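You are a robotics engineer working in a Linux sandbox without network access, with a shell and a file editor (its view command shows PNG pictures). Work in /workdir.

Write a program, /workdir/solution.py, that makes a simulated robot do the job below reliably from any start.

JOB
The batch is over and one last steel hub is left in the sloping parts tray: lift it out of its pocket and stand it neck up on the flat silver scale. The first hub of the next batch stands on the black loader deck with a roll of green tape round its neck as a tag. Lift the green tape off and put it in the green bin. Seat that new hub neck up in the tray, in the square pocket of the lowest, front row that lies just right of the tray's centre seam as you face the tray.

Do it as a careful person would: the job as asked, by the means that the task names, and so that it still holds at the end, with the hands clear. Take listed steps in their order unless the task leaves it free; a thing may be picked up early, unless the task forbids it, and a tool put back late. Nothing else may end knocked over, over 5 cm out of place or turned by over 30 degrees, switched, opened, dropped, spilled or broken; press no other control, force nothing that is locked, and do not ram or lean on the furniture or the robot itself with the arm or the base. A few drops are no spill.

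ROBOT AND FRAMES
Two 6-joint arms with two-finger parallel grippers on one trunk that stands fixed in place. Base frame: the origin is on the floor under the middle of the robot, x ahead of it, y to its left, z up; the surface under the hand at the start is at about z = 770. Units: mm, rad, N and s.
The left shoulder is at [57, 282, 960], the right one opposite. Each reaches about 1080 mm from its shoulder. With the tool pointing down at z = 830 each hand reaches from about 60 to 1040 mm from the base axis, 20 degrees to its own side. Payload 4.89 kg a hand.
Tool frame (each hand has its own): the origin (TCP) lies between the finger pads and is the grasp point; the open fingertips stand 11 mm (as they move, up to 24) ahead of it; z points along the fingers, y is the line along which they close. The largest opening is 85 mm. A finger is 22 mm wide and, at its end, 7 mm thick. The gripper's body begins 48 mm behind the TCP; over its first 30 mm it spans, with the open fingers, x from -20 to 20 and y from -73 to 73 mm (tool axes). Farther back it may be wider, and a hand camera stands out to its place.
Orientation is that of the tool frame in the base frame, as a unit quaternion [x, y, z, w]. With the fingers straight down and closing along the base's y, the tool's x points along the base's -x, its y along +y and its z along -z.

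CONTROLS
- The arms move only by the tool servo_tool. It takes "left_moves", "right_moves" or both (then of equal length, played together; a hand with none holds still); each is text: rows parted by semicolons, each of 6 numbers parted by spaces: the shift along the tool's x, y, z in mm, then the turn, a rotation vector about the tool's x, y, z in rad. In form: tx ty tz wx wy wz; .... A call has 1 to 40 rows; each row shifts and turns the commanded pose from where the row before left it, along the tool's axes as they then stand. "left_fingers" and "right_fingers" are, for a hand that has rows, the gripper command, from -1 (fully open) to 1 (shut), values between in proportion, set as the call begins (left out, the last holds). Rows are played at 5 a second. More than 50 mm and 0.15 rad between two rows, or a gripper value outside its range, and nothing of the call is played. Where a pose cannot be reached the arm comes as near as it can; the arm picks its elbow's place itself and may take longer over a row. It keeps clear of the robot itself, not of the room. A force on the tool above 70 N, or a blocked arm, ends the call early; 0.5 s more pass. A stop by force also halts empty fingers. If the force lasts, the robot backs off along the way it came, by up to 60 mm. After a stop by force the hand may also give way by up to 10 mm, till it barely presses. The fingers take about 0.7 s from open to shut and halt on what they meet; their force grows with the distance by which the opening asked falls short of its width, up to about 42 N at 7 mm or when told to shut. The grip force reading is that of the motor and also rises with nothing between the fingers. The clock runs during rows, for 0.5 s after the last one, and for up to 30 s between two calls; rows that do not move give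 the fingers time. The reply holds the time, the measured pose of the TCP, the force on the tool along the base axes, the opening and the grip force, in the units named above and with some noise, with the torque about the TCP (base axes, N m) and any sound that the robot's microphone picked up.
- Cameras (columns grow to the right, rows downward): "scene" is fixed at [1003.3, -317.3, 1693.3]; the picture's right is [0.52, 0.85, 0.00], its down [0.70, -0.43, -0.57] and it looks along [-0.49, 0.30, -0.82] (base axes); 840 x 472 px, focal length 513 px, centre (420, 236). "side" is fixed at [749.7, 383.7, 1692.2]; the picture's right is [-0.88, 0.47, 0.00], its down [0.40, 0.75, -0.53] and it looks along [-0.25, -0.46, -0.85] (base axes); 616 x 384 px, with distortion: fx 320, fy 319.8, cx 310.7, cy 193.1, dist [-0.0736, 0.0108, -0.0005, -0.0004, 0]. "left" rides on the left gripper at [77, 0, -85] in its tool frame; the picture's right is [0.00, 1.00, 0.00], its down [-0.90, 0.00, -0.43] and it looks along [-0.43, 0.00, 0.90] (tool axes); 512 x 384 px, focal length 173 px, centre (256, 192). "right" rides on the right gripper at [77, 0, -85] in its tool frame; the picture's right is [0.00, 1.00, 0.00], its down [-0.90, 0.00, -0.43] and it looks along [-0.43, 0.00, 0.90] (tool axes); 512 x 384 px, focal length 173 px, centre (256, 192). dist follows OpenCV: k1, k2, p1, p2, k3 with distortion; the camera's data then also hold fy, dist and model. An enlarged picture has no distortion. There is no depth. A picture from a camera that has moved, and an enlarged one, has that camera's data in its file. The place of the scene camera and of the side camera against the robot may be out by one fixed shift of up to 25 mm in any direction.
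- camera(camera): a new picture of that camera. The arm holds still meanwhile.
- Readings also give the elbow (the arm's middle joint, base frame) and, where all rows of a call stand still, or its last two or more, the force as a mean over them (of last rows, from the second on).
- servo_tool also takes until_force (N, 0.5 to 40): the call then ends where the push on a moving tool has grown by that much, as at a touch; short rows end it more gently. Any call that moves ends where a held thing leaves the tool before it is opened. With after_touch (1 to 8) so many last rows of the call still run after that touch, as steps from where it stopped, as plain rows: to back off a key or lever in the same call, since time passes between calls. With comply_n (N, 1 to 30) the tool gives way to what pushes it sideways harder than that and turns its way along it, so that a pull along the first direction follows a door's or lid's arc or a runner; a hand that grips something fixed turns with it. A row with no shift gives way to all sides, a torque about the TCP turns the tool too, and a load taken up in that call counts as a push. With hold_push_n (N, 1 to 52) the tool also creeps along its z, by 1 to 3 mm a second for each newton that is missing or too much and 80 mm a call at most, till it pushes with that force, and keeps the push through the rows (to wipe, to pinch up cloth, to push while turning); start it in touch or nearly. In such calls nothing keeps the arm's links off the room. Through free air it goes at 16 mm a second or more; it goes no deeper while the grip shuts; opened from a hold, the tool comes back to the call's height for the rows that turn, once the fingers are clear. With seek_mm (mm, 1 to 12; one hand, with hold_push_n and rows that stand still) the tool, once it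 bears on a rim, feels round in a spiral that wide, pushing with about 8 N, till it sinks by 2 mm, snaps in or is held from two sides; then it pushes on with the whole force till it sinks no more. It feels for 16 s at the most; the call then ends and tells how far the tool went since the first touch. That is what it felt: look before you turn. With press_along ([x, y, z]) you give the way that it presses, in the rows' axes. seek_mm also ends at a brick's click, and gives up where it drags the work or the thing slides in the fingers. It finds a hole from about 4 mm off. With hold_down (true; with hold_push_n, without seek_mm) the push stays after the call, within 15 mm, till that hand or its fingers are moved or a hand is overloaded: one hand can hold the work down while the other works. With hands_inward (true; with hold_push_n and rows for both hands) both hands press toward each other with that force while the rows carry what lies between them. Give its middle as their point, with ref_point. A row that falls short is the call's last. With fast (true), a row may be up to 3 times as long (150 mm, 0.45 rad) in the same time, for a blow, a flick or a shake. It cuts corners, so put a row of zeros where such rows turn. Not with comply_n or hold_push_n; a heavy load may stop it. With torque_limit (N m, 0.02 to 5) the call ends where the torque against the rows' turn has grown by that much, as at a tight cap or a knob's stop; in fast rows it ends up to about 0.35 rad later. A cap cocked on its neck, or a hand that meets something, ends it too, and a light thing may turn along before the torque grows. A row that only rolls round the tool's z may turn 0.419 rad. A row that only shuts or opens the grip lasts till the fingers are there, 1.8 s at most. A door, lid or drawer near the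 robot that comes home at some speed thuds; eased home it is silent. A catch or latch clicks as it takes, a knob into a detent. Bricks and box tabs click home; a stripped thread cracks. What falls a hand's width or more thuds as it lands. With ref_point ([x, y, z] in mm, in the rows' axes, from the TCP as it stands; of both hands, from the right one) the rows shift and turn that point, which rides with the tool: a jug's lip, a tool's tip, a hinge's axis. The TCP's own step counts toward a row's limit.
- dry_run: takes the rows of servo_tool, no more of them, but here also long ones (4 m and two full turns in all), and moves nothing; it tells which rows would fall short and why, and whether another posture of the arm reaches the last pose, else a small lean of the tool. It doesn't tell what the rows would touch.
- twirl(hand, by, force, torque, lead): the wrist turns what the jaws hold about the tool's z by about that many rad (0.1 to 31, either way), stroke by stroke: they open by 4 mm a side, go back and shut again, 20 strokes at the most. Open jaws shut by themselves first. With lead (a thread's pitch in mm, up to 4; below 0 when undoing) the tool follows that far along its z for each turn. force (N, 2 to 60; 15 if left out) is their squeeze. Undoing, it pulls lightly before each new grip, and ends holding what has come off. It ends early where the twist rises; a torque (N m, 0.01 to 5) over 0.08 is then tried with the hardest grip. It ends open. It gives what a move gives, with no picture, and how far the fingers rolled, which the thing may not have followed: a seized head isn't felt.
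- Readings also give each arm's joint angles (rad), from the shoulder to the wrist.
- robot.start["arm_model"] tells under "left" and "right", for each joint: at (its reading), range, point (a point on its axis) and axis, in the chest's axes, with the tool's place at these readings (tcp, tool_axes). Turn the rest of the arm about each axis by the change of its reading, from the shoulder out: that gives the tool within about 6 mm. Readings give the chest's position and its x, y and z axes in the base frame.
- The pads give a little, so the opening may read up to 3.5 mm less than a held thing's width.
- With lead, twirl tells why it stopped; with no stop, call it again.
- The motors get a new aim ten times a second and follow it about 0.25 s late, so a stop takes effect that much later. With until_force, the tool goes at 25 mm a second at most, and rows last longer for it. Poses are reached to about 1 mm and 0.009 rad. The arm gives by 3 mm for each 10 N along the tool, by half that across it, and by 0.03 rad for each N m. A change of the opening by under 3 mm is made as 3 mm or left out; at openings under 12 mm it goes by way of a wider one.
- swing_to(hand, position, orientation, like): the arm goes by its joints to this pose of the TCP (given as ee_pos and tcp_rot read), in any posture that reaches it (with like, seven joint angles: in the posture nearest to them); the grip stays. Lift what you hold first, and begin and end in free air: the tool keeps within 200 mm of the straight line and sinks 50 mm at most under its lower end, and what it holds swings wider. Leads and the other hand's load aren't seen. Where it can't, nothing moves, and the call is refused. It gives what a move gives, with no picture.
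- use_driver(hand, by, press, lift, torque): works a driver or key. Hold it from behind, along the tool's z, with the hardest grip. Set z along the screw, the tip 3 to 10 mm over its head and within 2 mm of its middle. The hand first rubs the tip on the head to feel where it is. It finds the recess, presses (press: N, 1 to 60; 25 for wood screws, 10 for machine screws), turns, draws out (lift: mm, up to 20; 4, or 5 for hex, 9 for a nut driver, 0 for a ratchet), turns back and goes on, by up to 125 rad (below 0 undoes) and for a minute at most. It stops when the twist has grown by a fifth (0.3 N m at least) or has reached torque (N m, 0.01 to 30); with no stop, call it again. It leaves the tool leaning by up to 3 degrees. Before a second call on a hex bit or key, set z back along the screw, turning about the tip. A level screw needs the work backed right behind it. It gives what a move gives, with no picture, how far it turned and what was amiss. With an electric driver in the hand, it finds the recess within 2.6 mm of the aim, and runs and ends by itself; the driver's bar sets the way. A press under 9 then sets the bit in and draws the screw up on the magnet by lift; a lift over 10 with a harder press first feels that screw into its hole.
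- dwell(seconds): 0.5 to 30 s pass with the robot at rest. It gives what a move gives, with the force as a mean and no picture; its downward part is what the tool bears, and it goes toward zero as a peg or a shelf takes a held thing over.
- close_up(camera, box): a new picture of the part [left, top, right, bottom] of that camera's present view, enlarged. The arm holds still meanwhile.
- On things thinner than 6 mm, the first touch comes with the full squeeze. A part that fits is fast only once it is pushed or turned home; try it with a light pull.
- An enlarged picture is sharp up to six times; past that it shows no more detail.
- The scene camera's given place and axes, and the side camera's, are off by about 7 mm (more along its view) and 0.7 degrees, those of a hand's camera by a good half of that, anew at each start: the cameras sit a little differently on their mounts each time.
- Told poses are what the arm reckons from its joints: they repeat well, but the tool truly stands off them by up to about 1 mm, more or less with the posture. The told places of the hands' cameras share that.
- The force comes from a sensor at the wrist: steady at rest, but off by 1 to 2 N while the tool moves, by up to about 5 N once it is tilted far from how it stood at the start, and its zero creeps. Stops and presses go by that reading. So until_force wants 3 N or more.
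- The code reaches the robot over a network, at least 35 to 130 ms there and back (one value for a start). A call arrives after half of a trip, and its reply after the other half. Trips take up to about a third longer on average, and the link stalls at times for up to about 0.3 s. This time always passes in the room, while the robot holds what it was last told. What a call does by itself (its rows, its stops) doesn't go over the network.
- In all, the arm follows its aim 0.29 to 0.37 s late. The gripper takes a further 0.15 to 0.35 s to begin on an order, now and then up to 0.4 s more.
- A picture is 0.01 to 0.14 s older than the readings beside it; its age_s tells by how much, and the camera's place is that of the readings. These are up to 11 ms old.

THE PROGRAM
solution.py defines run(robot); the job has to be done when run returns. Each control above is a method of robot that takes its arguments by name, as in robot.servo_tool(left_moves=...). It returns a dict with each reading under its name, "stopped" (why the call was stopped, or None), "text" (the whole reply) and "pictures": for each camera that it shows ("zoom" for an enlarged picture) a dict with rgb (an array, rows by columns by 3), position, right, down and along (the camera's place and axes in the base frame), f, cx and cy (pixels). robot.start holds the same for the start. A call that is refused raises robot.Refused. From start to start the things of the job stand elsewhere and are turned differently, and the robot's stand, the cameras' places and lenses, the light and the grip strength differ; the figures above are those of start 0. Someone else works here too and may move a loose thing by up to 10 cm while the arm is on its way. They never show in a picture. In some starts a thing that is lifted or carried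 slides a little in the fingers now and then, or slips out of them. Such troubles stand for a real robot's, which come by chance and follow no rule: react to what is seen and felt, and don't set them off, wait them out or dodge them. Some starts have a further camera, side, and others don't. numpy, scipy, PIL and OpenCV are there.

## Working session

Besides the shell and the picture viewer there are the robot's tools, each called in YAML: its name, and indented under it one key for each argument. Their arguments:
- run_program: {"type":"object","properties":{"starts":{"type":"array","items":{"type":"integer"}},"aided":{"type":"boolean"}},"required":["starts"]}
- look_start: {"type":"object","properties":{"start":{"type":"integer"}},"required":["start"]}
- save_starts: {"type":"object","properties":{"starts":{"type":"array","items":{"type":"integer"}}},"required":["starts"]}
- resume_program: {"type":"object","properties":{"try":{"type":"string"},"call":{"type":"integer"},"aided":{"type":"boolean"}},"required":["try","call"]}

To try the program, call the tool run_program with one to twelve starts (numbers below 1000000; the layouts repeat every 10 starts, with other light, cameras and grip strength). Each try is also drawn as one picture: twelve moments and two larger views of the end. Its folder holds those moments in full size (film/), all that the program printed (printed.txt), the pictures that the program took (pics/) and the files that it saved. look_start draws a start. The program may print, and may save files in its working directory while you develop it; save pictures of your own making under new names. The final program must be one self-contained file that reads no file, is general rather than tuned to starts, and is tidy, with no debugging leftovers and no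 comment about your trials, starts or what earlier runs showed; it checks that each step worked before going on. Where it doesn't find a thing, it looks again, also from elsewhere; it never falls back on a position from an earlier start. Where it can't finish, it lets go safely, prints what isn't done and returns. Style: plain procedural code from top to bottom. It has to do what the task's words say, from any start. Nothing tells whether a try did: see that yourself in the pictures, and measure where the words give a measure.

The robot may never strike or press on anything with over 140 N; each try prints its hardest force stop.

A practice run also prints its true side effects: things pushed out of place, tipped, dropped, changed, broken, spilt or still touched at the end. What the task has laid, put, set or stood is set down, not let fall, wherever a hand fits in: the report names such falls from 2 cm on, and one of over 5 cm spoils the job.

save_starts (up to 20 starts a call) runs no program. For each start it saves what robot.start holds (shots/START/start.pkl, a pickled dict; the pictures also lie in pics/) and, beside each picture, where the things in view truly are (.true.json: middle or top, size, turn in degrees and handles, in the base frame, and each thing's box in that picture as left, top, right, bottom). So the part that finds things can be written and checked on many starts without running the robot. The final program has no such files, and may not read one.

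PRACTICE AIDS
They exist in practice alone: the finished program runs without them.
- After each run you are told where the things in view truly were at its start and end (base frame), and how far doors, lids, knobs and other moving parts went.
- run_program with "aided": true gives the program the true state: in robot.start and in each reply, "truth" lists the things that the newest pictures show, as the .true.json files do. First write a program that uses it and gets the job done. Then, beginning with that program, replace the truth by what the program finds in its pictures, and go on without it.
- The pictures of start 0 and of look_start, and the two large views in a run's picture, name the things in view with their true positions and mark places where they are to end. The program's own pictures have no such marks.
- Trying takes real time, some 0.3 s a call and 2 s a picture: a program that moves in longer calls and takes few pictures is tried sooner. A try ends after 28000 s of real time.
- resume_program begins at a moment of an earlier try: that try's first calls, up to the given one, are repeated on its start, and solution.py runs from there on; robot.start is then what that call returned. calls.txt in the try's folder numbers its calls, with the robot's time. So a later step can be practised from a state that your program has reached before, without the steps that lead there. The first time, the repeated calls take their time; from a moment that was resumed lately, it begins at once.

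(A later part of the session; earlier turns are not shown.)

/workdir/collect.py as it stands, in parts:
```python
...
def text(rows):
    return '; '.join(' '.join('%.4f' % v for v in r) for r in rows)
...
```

run_program:
  starts: [20134,31135,42136,53137,64138,75139,86140,97141,108142,219143,320144,431149]

```text
start 20134: the program ran to its end; ended at 252 s after 172 calls; force stops 0; side effects: none; picture: runs/028_start20134/film.png
truly, at the start (base frame, mm): steel hub middle [827.0, 266.0, 866.0], turned -180.0 degrees; parts scale pan top [528.0, 180.0, 788.0], turned -90.0 degrees; insulating tape middle [560.0, -30.0, 816.0], turned -90.0 degrees; green parts bin middle [467.0, -381.0, 810.0], turned 81.0 degrees; steel hub middle [560.0, -30.0, 806.0], turned -90.0 degrees; middle front tray pocket top [839.0, 54.0, 832.0], turned -46.0 degrees; parts scale middle [510.0, 180.0, 779.0], turned -90.0 degrees; parts scale tare button middle [424.0, 125.0, 789.0], slid to -0.0 (shut 0.0, open 2.0); red bore plug middle [480.0, 360.0, 787.0], turned -90.0 degrees
truly, at the end (base frame, mm): steel hub middle [528.0, 181.0, 824.0], turned 180.0 degrees; parts scale pan top [528.0, 180.0, 788.0], turned -90.0 degrees; insulating tape middle [467.0, -378.0, 783.0], turned -9.0 degrees; green parts bin middle [467.0, -381.0, 810.0], turned 81.0 degrees; steel hub middle [829.0, 55.0, 867.0], turned -90.0 degrees; middle front tray pocket top [839.0, 54.0, 832.0], turned -46.0 degrees; red bore plug middle [480.0, 360.0, 787.0], turned -90.0 degrees; parts scale middle [510.0, 180.0, 779.0], turned -90.0 degrees; parts scale tare button middle [424.0, 125.0, 789.0], slid to -0.0 (shut 0.0, open 2.0)
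truly, parts that move: parts scale tare button slides from 0 (shut) to 2 (open) mm: -0 at the start, -0 to -0 on the way, -0 at the end
The job is done.

start 31135: the program ran to its end; ended at 224 s after 172 calls; force stops 0; side effects: none; picture: runs/028_start31135/film.png
truly, at the start (base frame, mm): steel hub middle [827.0, 266.0, 866.0], turned 180.0 degrees; parts scale pan top [528.0, 180.0, 788.0], turned -90.0 degrees; insulating tape middle [560.0, -30.0, 816.0], turned -90.0 degrees; green parts bin middle [572.0, -261.0, 810.0], turned 64.0 degrees; steel hub middle [560.0, -30.0, 806.0], turned -90.0 degrees; middle front tray pocket top [839.0, 54.0, 832.0], turned -46.0 degrees; parts scale middle [510.0, 180.0, 779.0], turned -90.0 degrees; red bore plug middle [480.0, 360.0, 787.0], turned -90.0 degrees; parts scale tare button middle [424.0, 125.0, 789.0], slid to -0.0 (shut 0.0, open 2.0)
truly, at the end (base frame, mm): steel hub middle [529.0, 178.0, 824.0], turned 180.0 degrees; parts scale pan top [528.0, 180.0, 788.0], turned -90.0 degrees; insulating tape middle [571.0, -258.0, 783.0], turned -26.0 degrees; green parts bin middle [572.0, -261.0, 810.0], turned 64.0 degrees; steel hub middle [830.0, 54.0, 867.0], turned -90.0 degrees; middle front tray pocket top [839.0, 54.0, 832.0], turned -46.0 degrees; red bore plug middle [480.0, 360.0, 787.0], turned -90.0 degrees; parts scale middle [510.0, 180.0, 779.0], turned -90.0 degrees; parts scale tare button middle [424.0, 125.0, 789.0], slid to -0.0 (shut 0.0, open 2.0)
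truly, parts that move: parts scale tare button slides from 0 (shut) to 2 (open) mm: -0 at the start, -0 to -0 on the way, -0 at the end
The job is done.

start 42136: the program ran to its end; ended at 233 s after 175 calls; force stops 0; side effects: none; picture: runs/028_start42136/film.png
truly, at the start (base frame, mm): steel hub middle [827.0, 266.0, 866.0], turned 180.0 degrees; parts scale pan top [528.0, 180.0, 788.0], turned -90.0 degrees; insulating tape middle [560.0, -30.0, 816.0], turned -90.0 degrees; green parts bin middle [638.0, -375.0, 810.0], turned -22.0 degrees; steel hub middle [560.0, -30.0, 806.0], turned -90.0 degrees; middle front tray pocket top [839.0, 54.0, 832.0], turned -46.0 degrees; parts scale middle [510.0, 180.0, 779.0], turned -90.0 degrees; red bore plug middle [480.0, 360.0, 787.0], turned -90.0 degrees; parts scale tare button middle [424.0, 125.0, 789.0], slid to -0.0 (shut 0.0, open 2.0)
truly, at the end (base frame, mm): steel hub middle [526.0, 181.0, 824.0], turned 180.0 degrees; parts scale pan top [528.0, 180.0, 788.0], turned -90.0 degrees; insulating tape middle [639.0, -373.0, 783.0], turned -111.0 degrees; green parts bin middle [638.0, -375.0, 810.0], turned -22.0 degrees; steel hub middle [830.0, 55.0, 867.0], turned -90.0 degrees; middle front tray pocket top [839.0, 54.0, 832.0], turned -46.0 degrees; red bore plug middle [480.0, 360.0, 787.0], turned -90.0 degrees; parts scale middle [510.0, 180.0, 779.0], turned -90.0 degrees; parts scale tare button middle [424.0, 125.0, 789.0], slid to -0.0 (shut 0.0, open 2.0)
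truly, parts that move: parts scale tare button slides from 0 (shut) to 2 (open) mm: -0 at the start, -0 to -0 on the way, -0 at the end
The job is done.

start 53137: the program ran to its end; ended at 270 s after 192 calls; force stops 0; side effects: none; picture: runs/028_start53137/film.png
truly, at the start (base frame, mm): steel hub middle [877.0, 266.0, 866.0], turned -180.0 degrees; parts scale pan top [578.0, 180.0, 788.0], turned -90.0 degrees; insulating tape middle [610.0, -30.0, 816.0], turned -90.0 degrees; green parts bin middle [686.0, -244.0, 810.0], turned 105.0 degrees; steel hub middle [610.0, -30.0, 806.0], turned -90.0 degrees; middle front tray pocket top [889.0, 54.0, 832.0], turned -46.0 degrees; parts scale middle [560.0, 180.0, 779.0], turned -90.0 degrees; parts scale tare button middle [474.0, 125.0, 789.0], slid to -0.0 (shut 0.0, open 2.0); red bore plug middle [530.0, 360.0, 787.0], turned -90.0 degrees
truly, at the end (base frame, mm): steel hub middle [580.0, 182.0, 824.0], turned 178.0 degrees; parts scale pan top [578.0, 180.0, 788.0], turned -90.0 degrees; insulating tape middle [686.0, -243.0, 783.0], turned -165.0 degrees; green parts bin middle [686.0, -244.0, 810.0], turned 105.0 degrees; steel hub middle [880.0, 55.0, 867.0], turned -90.0 degrees; middle front tray pocket top [889.0, 54.0, 832.0], turned -46.0 degrees; red bore plug middle [530.0, 360.0, 787.0], turned -90.0 degrees; parts scale middle [560.0, 180.0, 779.0], turned -90.0 degrees; parts scale tare button middle [474.0, 125.0, 789.0], slid to -0.0 (shut 0.0, open 2.0)
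truly, parts that move: parts scale tare button slides from 0 (shut) to 2 (open) mm: -0 at the start, -0 to -0 on the way, -0 at the end
Starting over with the new hub: the new hub slipped out of the fingers
The job is done.

start 64138: the program ran to its end; ended at 281 s after 196 calls; force stops 0; side effects: none; picture: runs/028_start64138/film.png
truly, at the start (base frame, mm): steel hub middle [877.0, 266.0, 866.0], turned -180.0 degrees; parts scale pan top [578.0, 180.0, 788.0], turned -90.0 degrees; insulating tape middle [610.0, -30.0, 816.0], turned -90.0 degrees; green parts bin middle [509.0, -242.0, 810.0], turned -98.0 degrees; steel hub middle [610.0, -30.0, 806.0], turned -90.0 degrees; middle front tray pocket top [889.0, 54.0, 832.0], turned -46.0 degrees; parts scale middle [560.0, 180.0, 779.0], turned -90.0 degrees; parts scale tare button middle [474.0, 125.0, 789.0], slid to -0.0 (shut 0.0, open 2.0); red bore plug middle [530.0, 360.0, 787.0], turned -90.0 degrees
truly, at the end (base frame, mm): steel hub middle [575.0, 177.0, 824.0], turned -180.0 degrees; parts scale pan top [578.0, 180.0, 788.0], turned -90.0 degrees; insulating tape middle [509.0, -244.0, 783.0], turned -9.0 degrees; green parts bin middle [509.0, -242.0, 810.0], turned -98.0 degrees; steel hub middle [881.0, 54.0, 867.0], turned -90.0 degrees; middle front tray pocket top [889.0, 54.0, 832.0], turned -46.0 degrees; red bore plug middle [530.0, 360.0, 787.0], turned -90.0 degrees; parts scale middle [560.0, 180.0, 779.0], turned -90.0 degrees; parts scale tare button middle [474.0, 125.0, 789.0], slid to -0.0 (shut 0.0, open 2.0)
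truly, parts that move: parts scale tare button slides from 0 (shut) to 2 (open) mm: -0 at the start, -0 to -0 on the way, -0 at the end
The job is done.

start 75139: the program ran to its end; ended at 262 s after 181 calls; force stops 0; side effects: none; picture: runs/028_start75139/film.png
truly, at the start (base frame, mm): steel hub middle [828.0, 316.0, 866.0], turned 180.0 degrees; parts scale pan top [528.0, 230.0, 788.0], turned -90.0 degrees; insulating tape middle [560.0, 20.0, 816.0], turned -90.0 degrees; green parts bin middle [491.0, -162.0, 810.0], turned -44.0 degrees; steel hub middle [560.0, 20.0, 806.0], turned -90.0 degrees; middle front tray pocket top [839.0, 104.0, 832.0], turned -46.0 degrees; red bore plug middle [480.0, 410.0, 787.0], turned -90.0 degrees; parts scale middle [510.0, 230.0, 779.0], turned -90.0 degrees; parts scale tare button middle [424.0, 175.0, 789.0], slid to -0.0 (shut 0.0, open 2.0)
truly, at the end (base frame, mm): steel hub middle [529.0, 231.0, 824.0], turned 180.0 degrees; parts scale pan top [528.0, 230.0, 788.0], turned -90.0 degrees; insulating tape middle [492.0, -162.0, 783.0], turned -135.0 degrees; green parts bin middle [491.0, -162.0, 810.0], turned -44.0 degrees; steel hub middle [830.0, 104.0, 867.0], turned -85.0 degrees; middle front tray pocket top [839.0, 104.0, 832.0], turned -46.0 degrees; red bore plug middle [480.0, 410.0, 787.0], turned -90.0 degrees; parts scale middle [510.0, 230.0, 779.0], turned -90.0 degrees; parts scale tare button middle [424.0, 175.0, 789.0], slid to -0.0 (shut 0.0, open 2.0)
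truly, parts that move: parts scale tare button slides from 0 (shut) to 2 (open) mm: -0 at the start, -0 to -0 on the way, -0 at the end
Starting over with the new hub: the new hub is no longer where it was
The job is done.

start 86140: the program ran to its end; ended at 325 s after 222 calls; force stops 0; side effects: none; picture: runs/028_start86140/film.png
truly, at the start (base frame, mm): steel hub middle [777.0, 266.0, 866.0], turned 180.0 degrees; parts scale pan top [478.0, 180.0, 788.0], turned -90.0 degrees; insulating tape middle [510.0, -30.0, 816.0], turned -90.0 degrees; green parts bin middle [572.0, -376.0, 810.0], turned -178.0 degrees; steel hub middle [510.0, -30.0, 806.0], turned -90.0 degrees; middle front tray pocket top [789.0, 54.0, 832.0], turned -46.0 degrees; parts scale middle [460.0, 180.0, 779.0], turned -90.0 degrees; red bore plug middle [430.0, 360.0, 787.0], turned -90.0 degrees; parts scale tare button middle [374.0, 125.0, 789.0], slid to -0.0 (shut 0.0, open 2.0)
truly, at the end (base frame, mm): steel hub middle [481.0, 181.0, 824.0], turned -180.0 degrees; parts scale pan top [478.0, 180.0, 788.0], turned -90.0 degrees; insulating tape middle [575.0, -375.0, 783.0], turned -137.0 degrees; green parts bin middle [572.0, -376.0, 810.0], turned -178.0 degrees; steel hub middle [779.0, 55.0, 867.0], turned 91.0 degrees; middle front tray pocket top [789.0, 54.0, 832.0], turned -46.0 degrees; red bore plug middle [430.0, 360.0, 787.0], turned -90.0 degrees; parts scale middle [460.0, 180.0, 779.0], turned -90.0 degrees; parts scale tare button middle [374.0, 125.0, 789.0], slid to -0.0 (shut 0.0, open 2.0)
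truly, parts that move: parts scale tare button slides from 0 (shut) to 2 (open) mm: -0 at the start, -0 to -0 on the way, -0 at the end
Starting over with the tape: the tape slipped out of the fingers
Starting over with the new hub: the hand does not bear the weight of the new hub alone
The job is done.

start 97141: the program ran to its end; ended at 237 s after 174 calls; force stops 0; side effects: none; picture: runs/028_start97141/film.png
truly, at the start (base frame, mm): steel hub middle [777.0, 266.0, 866.0], turned 180.0 degrees; parts scale pan top [478.0, 180.0, 788.0], turned -90.0 degrees; insulating tape middle [510.0, -30.0, 816.0], turned -90.0 degrees; green parts bin middle [422.0, -373.0, 810.0], turned -90.0 degrees; steel hub middle [510.0, -30.0, 806.0], turned -90.0 degrees; middle front tray pocket top [789.0, 54.0, 832.0], turned -46.0 degrees; parts scale middle [460.0, 180.0, 779.0], turned -90.0 degrees; red bore plug middle [430.0, 360.0, 787.0], turned -90.0 degrees; parts scale tare button middle [374.0, 125.0, 789.0], slid to -0.0 (shut 0.0, open 2.0)
truly, at the end (base frame, mm): steel hub middle [479.0, 177.0, 824.0], turned 180.0 degrees; parts scale pan top [478.0, 180.0, 788.0], turned -90.0 degrees; insulating tape middle [422.0, -371.0, 783.0], turned -180.0 degrees; green parts bin middle [422.0, -373.0, 810.0], turned -90.0 degrees; steel hub middle [780.0, 54.0, 867.0], turned -90.0 degrees; middle front tray pocket top [789.0, 54.0, 832.0], turned -46.0 degrees; red bore plug middle [430.0, 360.0, 787.0], turned -90.0 degrees; parts scale middle [460.0, 180.0, 779.0], turned -90.0 degrees; parts scale tare button middle [374.0, 125.0, 789.0], slid to -0.0 (shut 0.0, open 2.0)
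truly, parts that move: parts scale tare button slides from 0 (shut) to 2 (open) mm: -0 at the start, -0 to -0 on the way, -0 at the end
The job is done.

start 108142: the program ran to its end; ended at 244 s after 177 calls; force stops 0; side effects: none; picture: runs/028_start108142/film.png
truly, at the start (base frame, mm): steel hub middle [777.0, 266.0, 866.0], turned 180.0 degrees; parts scale pan top [478.0, 180.0, 788.0], turned -90.0 degrees; insulating tape middle [510.0, -30.0, 816.0], turned -90.0 degrees; green parts bin middle [549.0, -437.0, 810.0], turned 179.0 degrees; steel hub middle [510.0, -30.0, 806.0], turned -90.0 degrees; middle front tray pocket top [789.0, 54.0, 832.0], turned -46.0 degrees; parts scale middle [460.0, 180.0, 779.0], turned -90.0 degrees; parts scale tare button middle [374.0, 125.0, 789.0], slid to -0.0 (shut 0.0, open 2.0); red bore plug middle [430.0, 360.0, 787.0], turned -90.0 degrees
truly, at the end (base frame, mm): steel hub middle [480.0, 181.0, 824.0], turned -180.0 degrees; parts scale pan top [478.0, 180.0, 788.0], turned -90.0 degrees; insulating tape middle [549.0, -439.0, 783.0], turned -90.0 degrees; green parts bin middle [549.0, -437.0, 810.0], turned 179.0 degrees; steel hub middle [781.0, 55.0, 867.0], turned -90.0 degrees; middle front tray pocket top [789.0, 54.0, 832.0], turned -46.0 degrees; red bore plug middle [430.0, 360.0, 787.0], turned -90.0 degrees; parts scale middle [460.0, 180.0, 779.0], turned -90.0 degrees; parts scale tare button middle [374.0, 125.0, 789.0], slid to -0.0 (shut 0.0, open 2.0)
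truly, parts that move: parts scale tare button slides from 0 (shut) to 2 (open) mm: -0 at the start, -0 to -0 on the way, -0 at the end
The job is done.

start 219143: the program ran to its end; ended at 236 s after 170 calls; force stops 0; side effects: none; picture: runs/028_start219143/film.png
truly, at the start (base frame, mm): steel hub middle [827.0, 266.0, 866.0], turned -180.0 degrees; parts scale pan top [528.0, 180.0, 788.0], turned -90.0 degrees; insulating tape middle [560.0, -30.0, 816.0], turned -90.0 degrees; green parts bin middle [504.0, -290.0, 810.0], turned 62.0 degrees; steel hub middle [560.0, -30.0, 806.0], turned -90.0 degrees; middle front tray pocket top [839.0, 54.0, 832.0], turned -46.0 degrees; parts scale middle [510.0, 180.0, 779.0], turned -90.0 degrees; parts scale tare button middle [424.0, 125.0, 789.0], slid to -0.0 (shut 0.0, open 2.0); red bore plug middle [480.0, 360.0, 787.0], turned -90.0 degrees
truly, at the end (base frame, mm): steel hub middle [530.0, 178.0, 824.0], turned 180.0 degrees; parts scale pan top [528.0, 180.0, 788.0], turned -90.0 degrees; insulating tape middle [504.0, -291.0, 783.0], turned -33.0 degrees; green parts bin middle [504.0, -290.0, 810.0], turned 62.0 degrees; steel hub middle [831.0, 55.0, 867.0], turned -91.0 degrees; middle front tray pocket top [839.0, 54.0, 832.0], turned -46.0 degrees; red bore plug middle [480.0, 360.0, 787.0], turned -90.0 degrees; parts scale middle [510.0, 180.0, 779.0], turned -90.0 degrees; parts scale tare button middle [424.0, 125.0, 789.0], slid to -0.0 (shut 0.0, open 2.0)
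truly, parts that move: parts scale tare button slides from 0 (shut) to 2 (open) mm: -0 at the start, -0 to -0 on the way, -0 at the end
The job is done.

start 320144: the program ran to its end; ended at 239 s after 172 calls; force stops 0; side effects: none; picture: runs/028_start320144/film.png
truly, at the start (base frame, mm): steel hub middle [827.0, 266.0, 866.0], turned -180.0 degrees; parts scale pan top [528.0, 180.0, 788.0], turned -90.0 degrees; insulating tape middle [560.0, -30.0, 816.0], turned -90.0 degrees; green parts bin middle [467.0, -381.0, 810.0], turned 81.0 degrees; steel hub middle [560.0, -30.0, 806.0], turned -90.0 degrees; middle front tray pocket top [839.0, 54.0, 832.0], turned -46.0 degrees; red bore plug middle [480.0, 360.0, 787.0], turned -90.0 degrees
truly, at the end (base frame, mm): steel hub middle [530.0, 177.0, 824.0], turned 180.0 degrees; parts scale pan top [528.0, 180.0, 788.0], turned -90.0 degrees; insulating tape middle [467.0, -383.0, 783.0], turned -9.0 degrees; green parts bin middle [467.0, -381.0, 810.0], turned 81.0 degrees; steel hub middle [830.0, 54.0, 867.0], turned -90.0 degrees; middle front tray pocket top [839.0, 54.0, 832.0], turned -46.0 degrees; red bore plug middle [480.0, 360.0, 787.0], turned -90.0 degrees; parts scale middle [510.0, 180.0, 779.0], turned -90.0 degrees; parts scale tare button middle [424.0, 125.0, 789.0], slid to -0.0 (shut 0.0, open 2.0)
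truly, parts that move: parts scale tare button slides from 0 (shut) to 2 (open) mm: -0 at the start, -0 to -0 on the way, -0 at the end
The job is done.

start 431149: the program ran to its end; ended at 231 s after 168 calls; force stops 0; side effects: none; picture: runs/028_start431149/film.png
truly, at the start (base frame, mm): steel hub middle [827.0, 316.0, 866.0], turned -180.0 degrees; parts scale pan top [528.0, 230.0, 788.0], turned -90.0 degrees; insulating tape middle [560.0, 20.0, 816.0], turned -90.0 degrees; green parts bin middle [491.0, -162.0, 810.0], turned -44.0 degrees; steel hub middle [560.0, 20.0, 806.0], turned -90.0 degrees; middle front tray pocket top [839.0, 104.0, 832.0], turned -46.0 degrees; red bore plug middle [480.0, 410.0, 787.0], turned -90.0 degrees; parts scale middle [510.0, 230.0, 779.0], turned -90.0 degrees; parts scale tare button middle [424.0, 175.0, 789.0], slid to -0.0 (shut 0.0, open 2.0)
truly, at the end (base frame, mm): steel hub middle [530.0, 232.0, 824.0], turned 180.0 degrees; parts scale pan top [528.0, 230.0, 788.0], turned -90.0 degrees; insulating tape middle [492.0, -161.0, 783.0], turned -135.0 degrees; green parts bin middle [491.0, -162.0, 810.0], turned -44.0 degrees; steel hub middle [830.0, 105.0, 867.0], turned -90.0 degrees; middle front tray pocket top [839.0, 104.0, 832.0], turned -46.0 degrees; red bore plug middle [480.0, 410.0, 787.0], turned -90.0 degrees; parts scale middle [510.0, 230.0, 779.0], turned -90.0 degrees; parts scale tare button middle [424.0, 175.0, 789.0], slid to -0.0 (shut 0.0, open 2.0)
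truly, parts that move: parts scale tare button slides from 0 (shut) to 2 (open) mm: -0 at the start, -0 to -0 on the way, -0 at the end
The job is done.
```

View /workdir/runs/028_start86140/film.png

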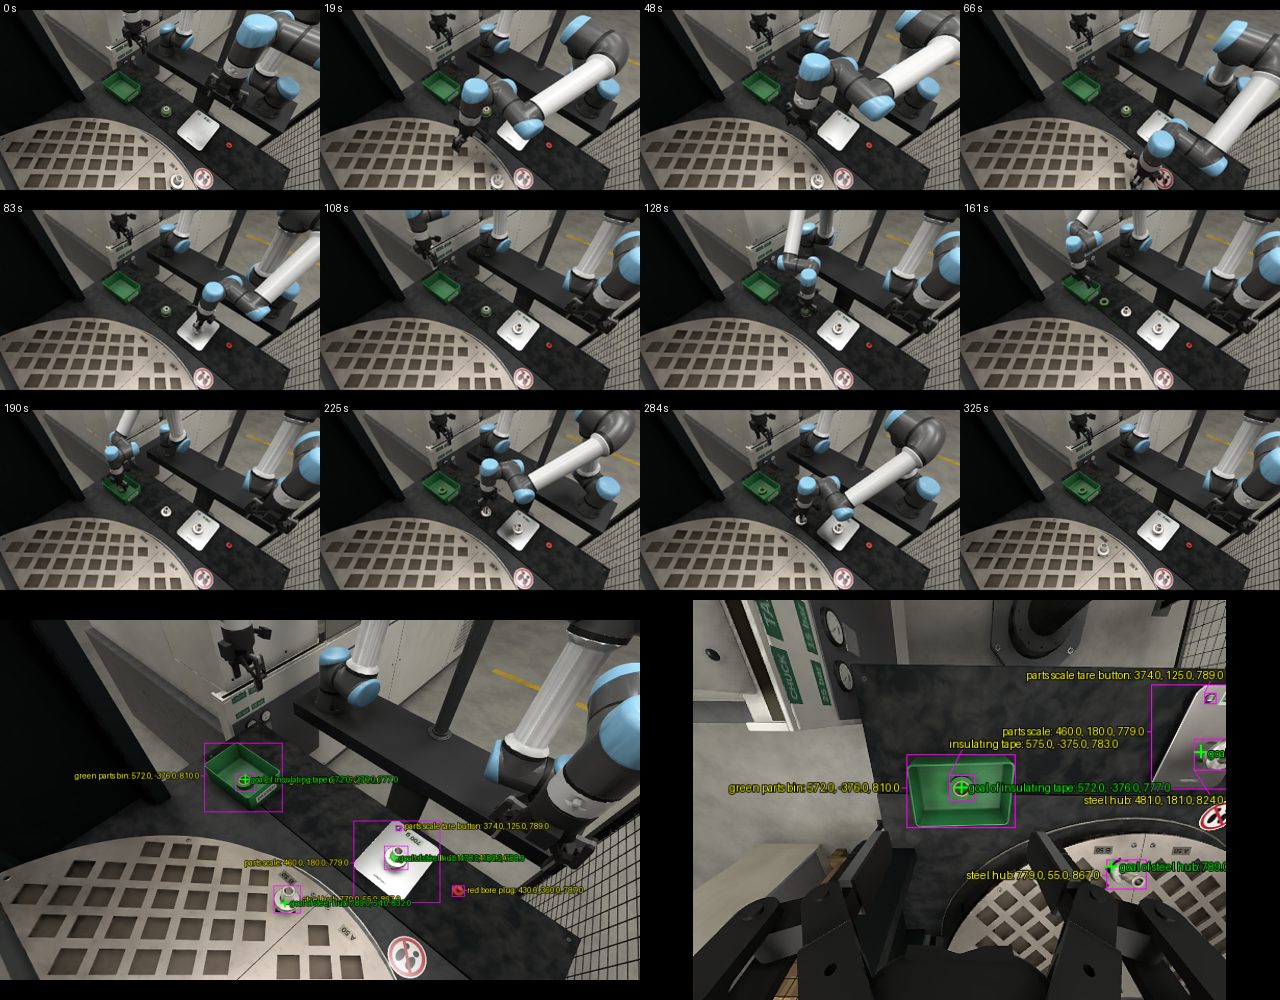

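```bash
cd /workdir && python - <<'EOF'
import glob, json, numpy as np
from PIL import Image, ImageDraw
rows=[]
for run in ["028_start86140","028_start64138","028_start53137","028_start75139"]:
    zs=sorted(glob.glob(f"runs/{run}/pics/*_zoom.png"))
    pick=zs[-4:]
    ims=[]
    for p in pick:
        im=Image.open(p).convert("RGB").resize((320,240)); ImageDraw.Draw(im).text((4,4),run[4:]+" "+p.split('/')[-1],fill=(255,255,0)); ims.append(np.array(im))
    rows.append(np.concatenate(ims,1))
Image.fromarray(np.concatenate(rows,0)).save("check_end_028.png")
EOF
```

```text
(no output)
```

View /workdir/check_end_028.png

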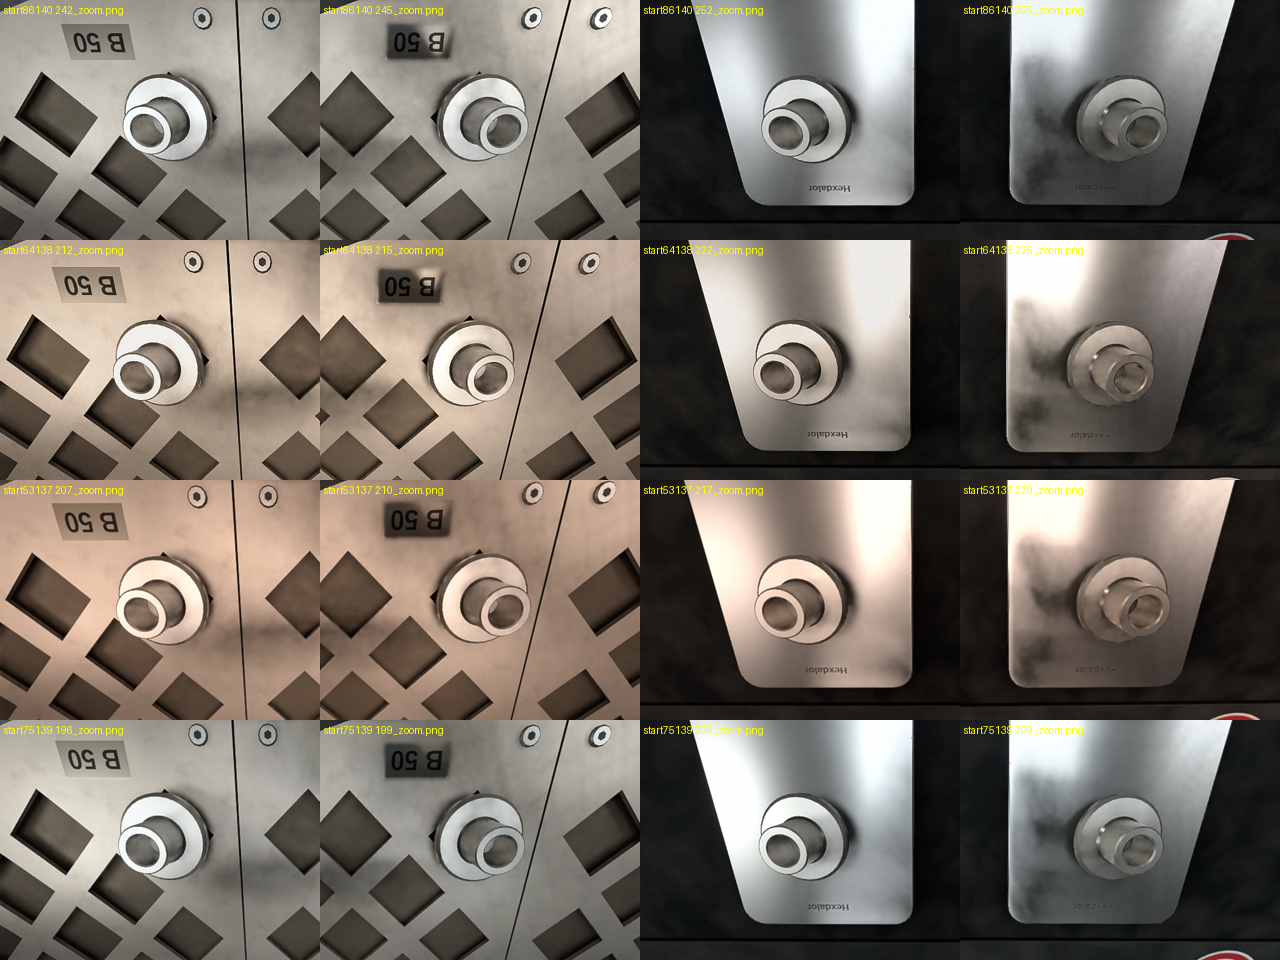

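View /workdir/runs/028_start64138/film.png

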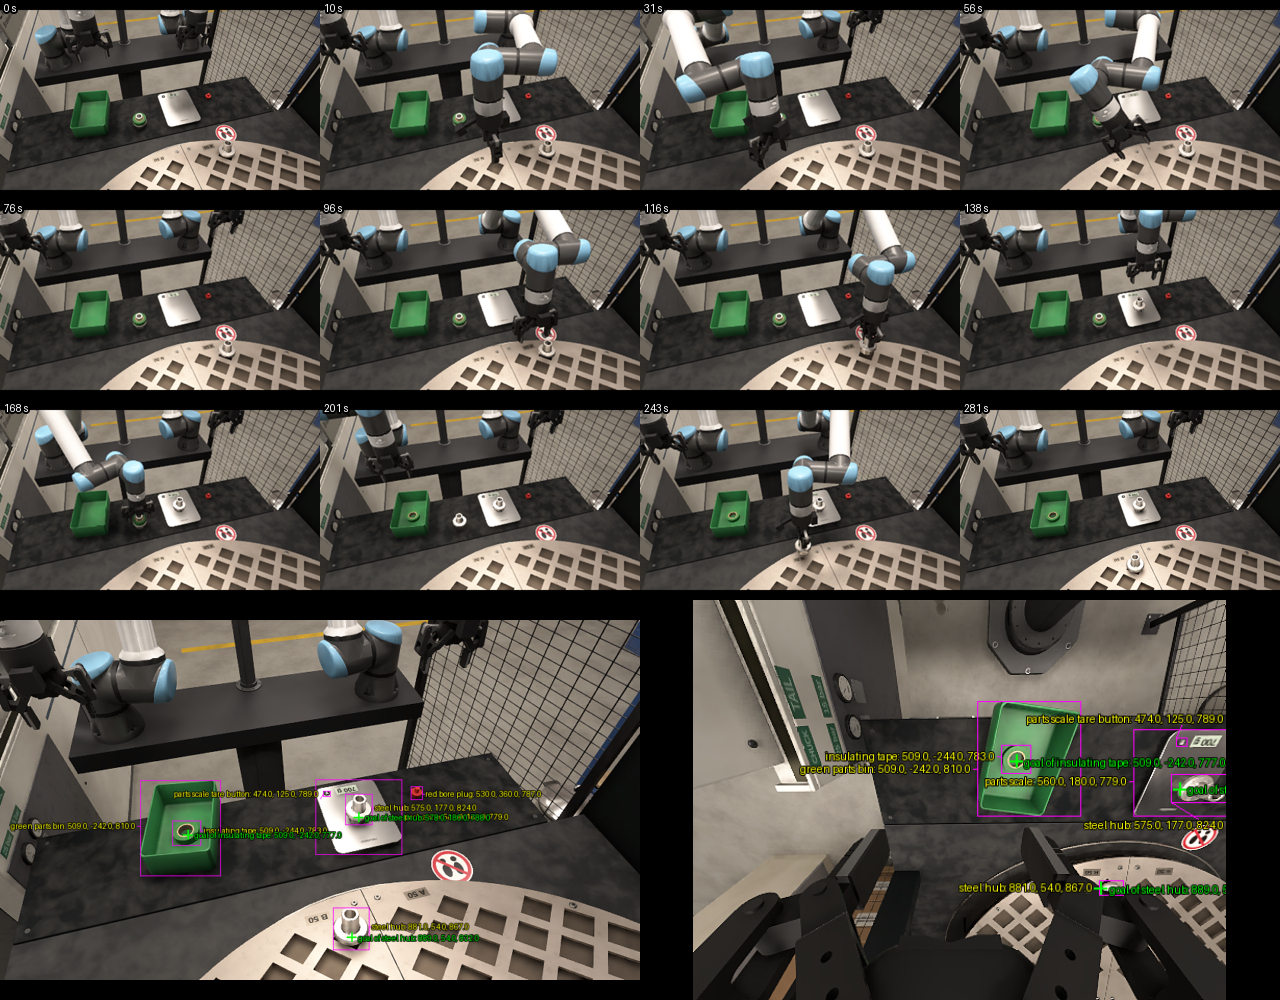

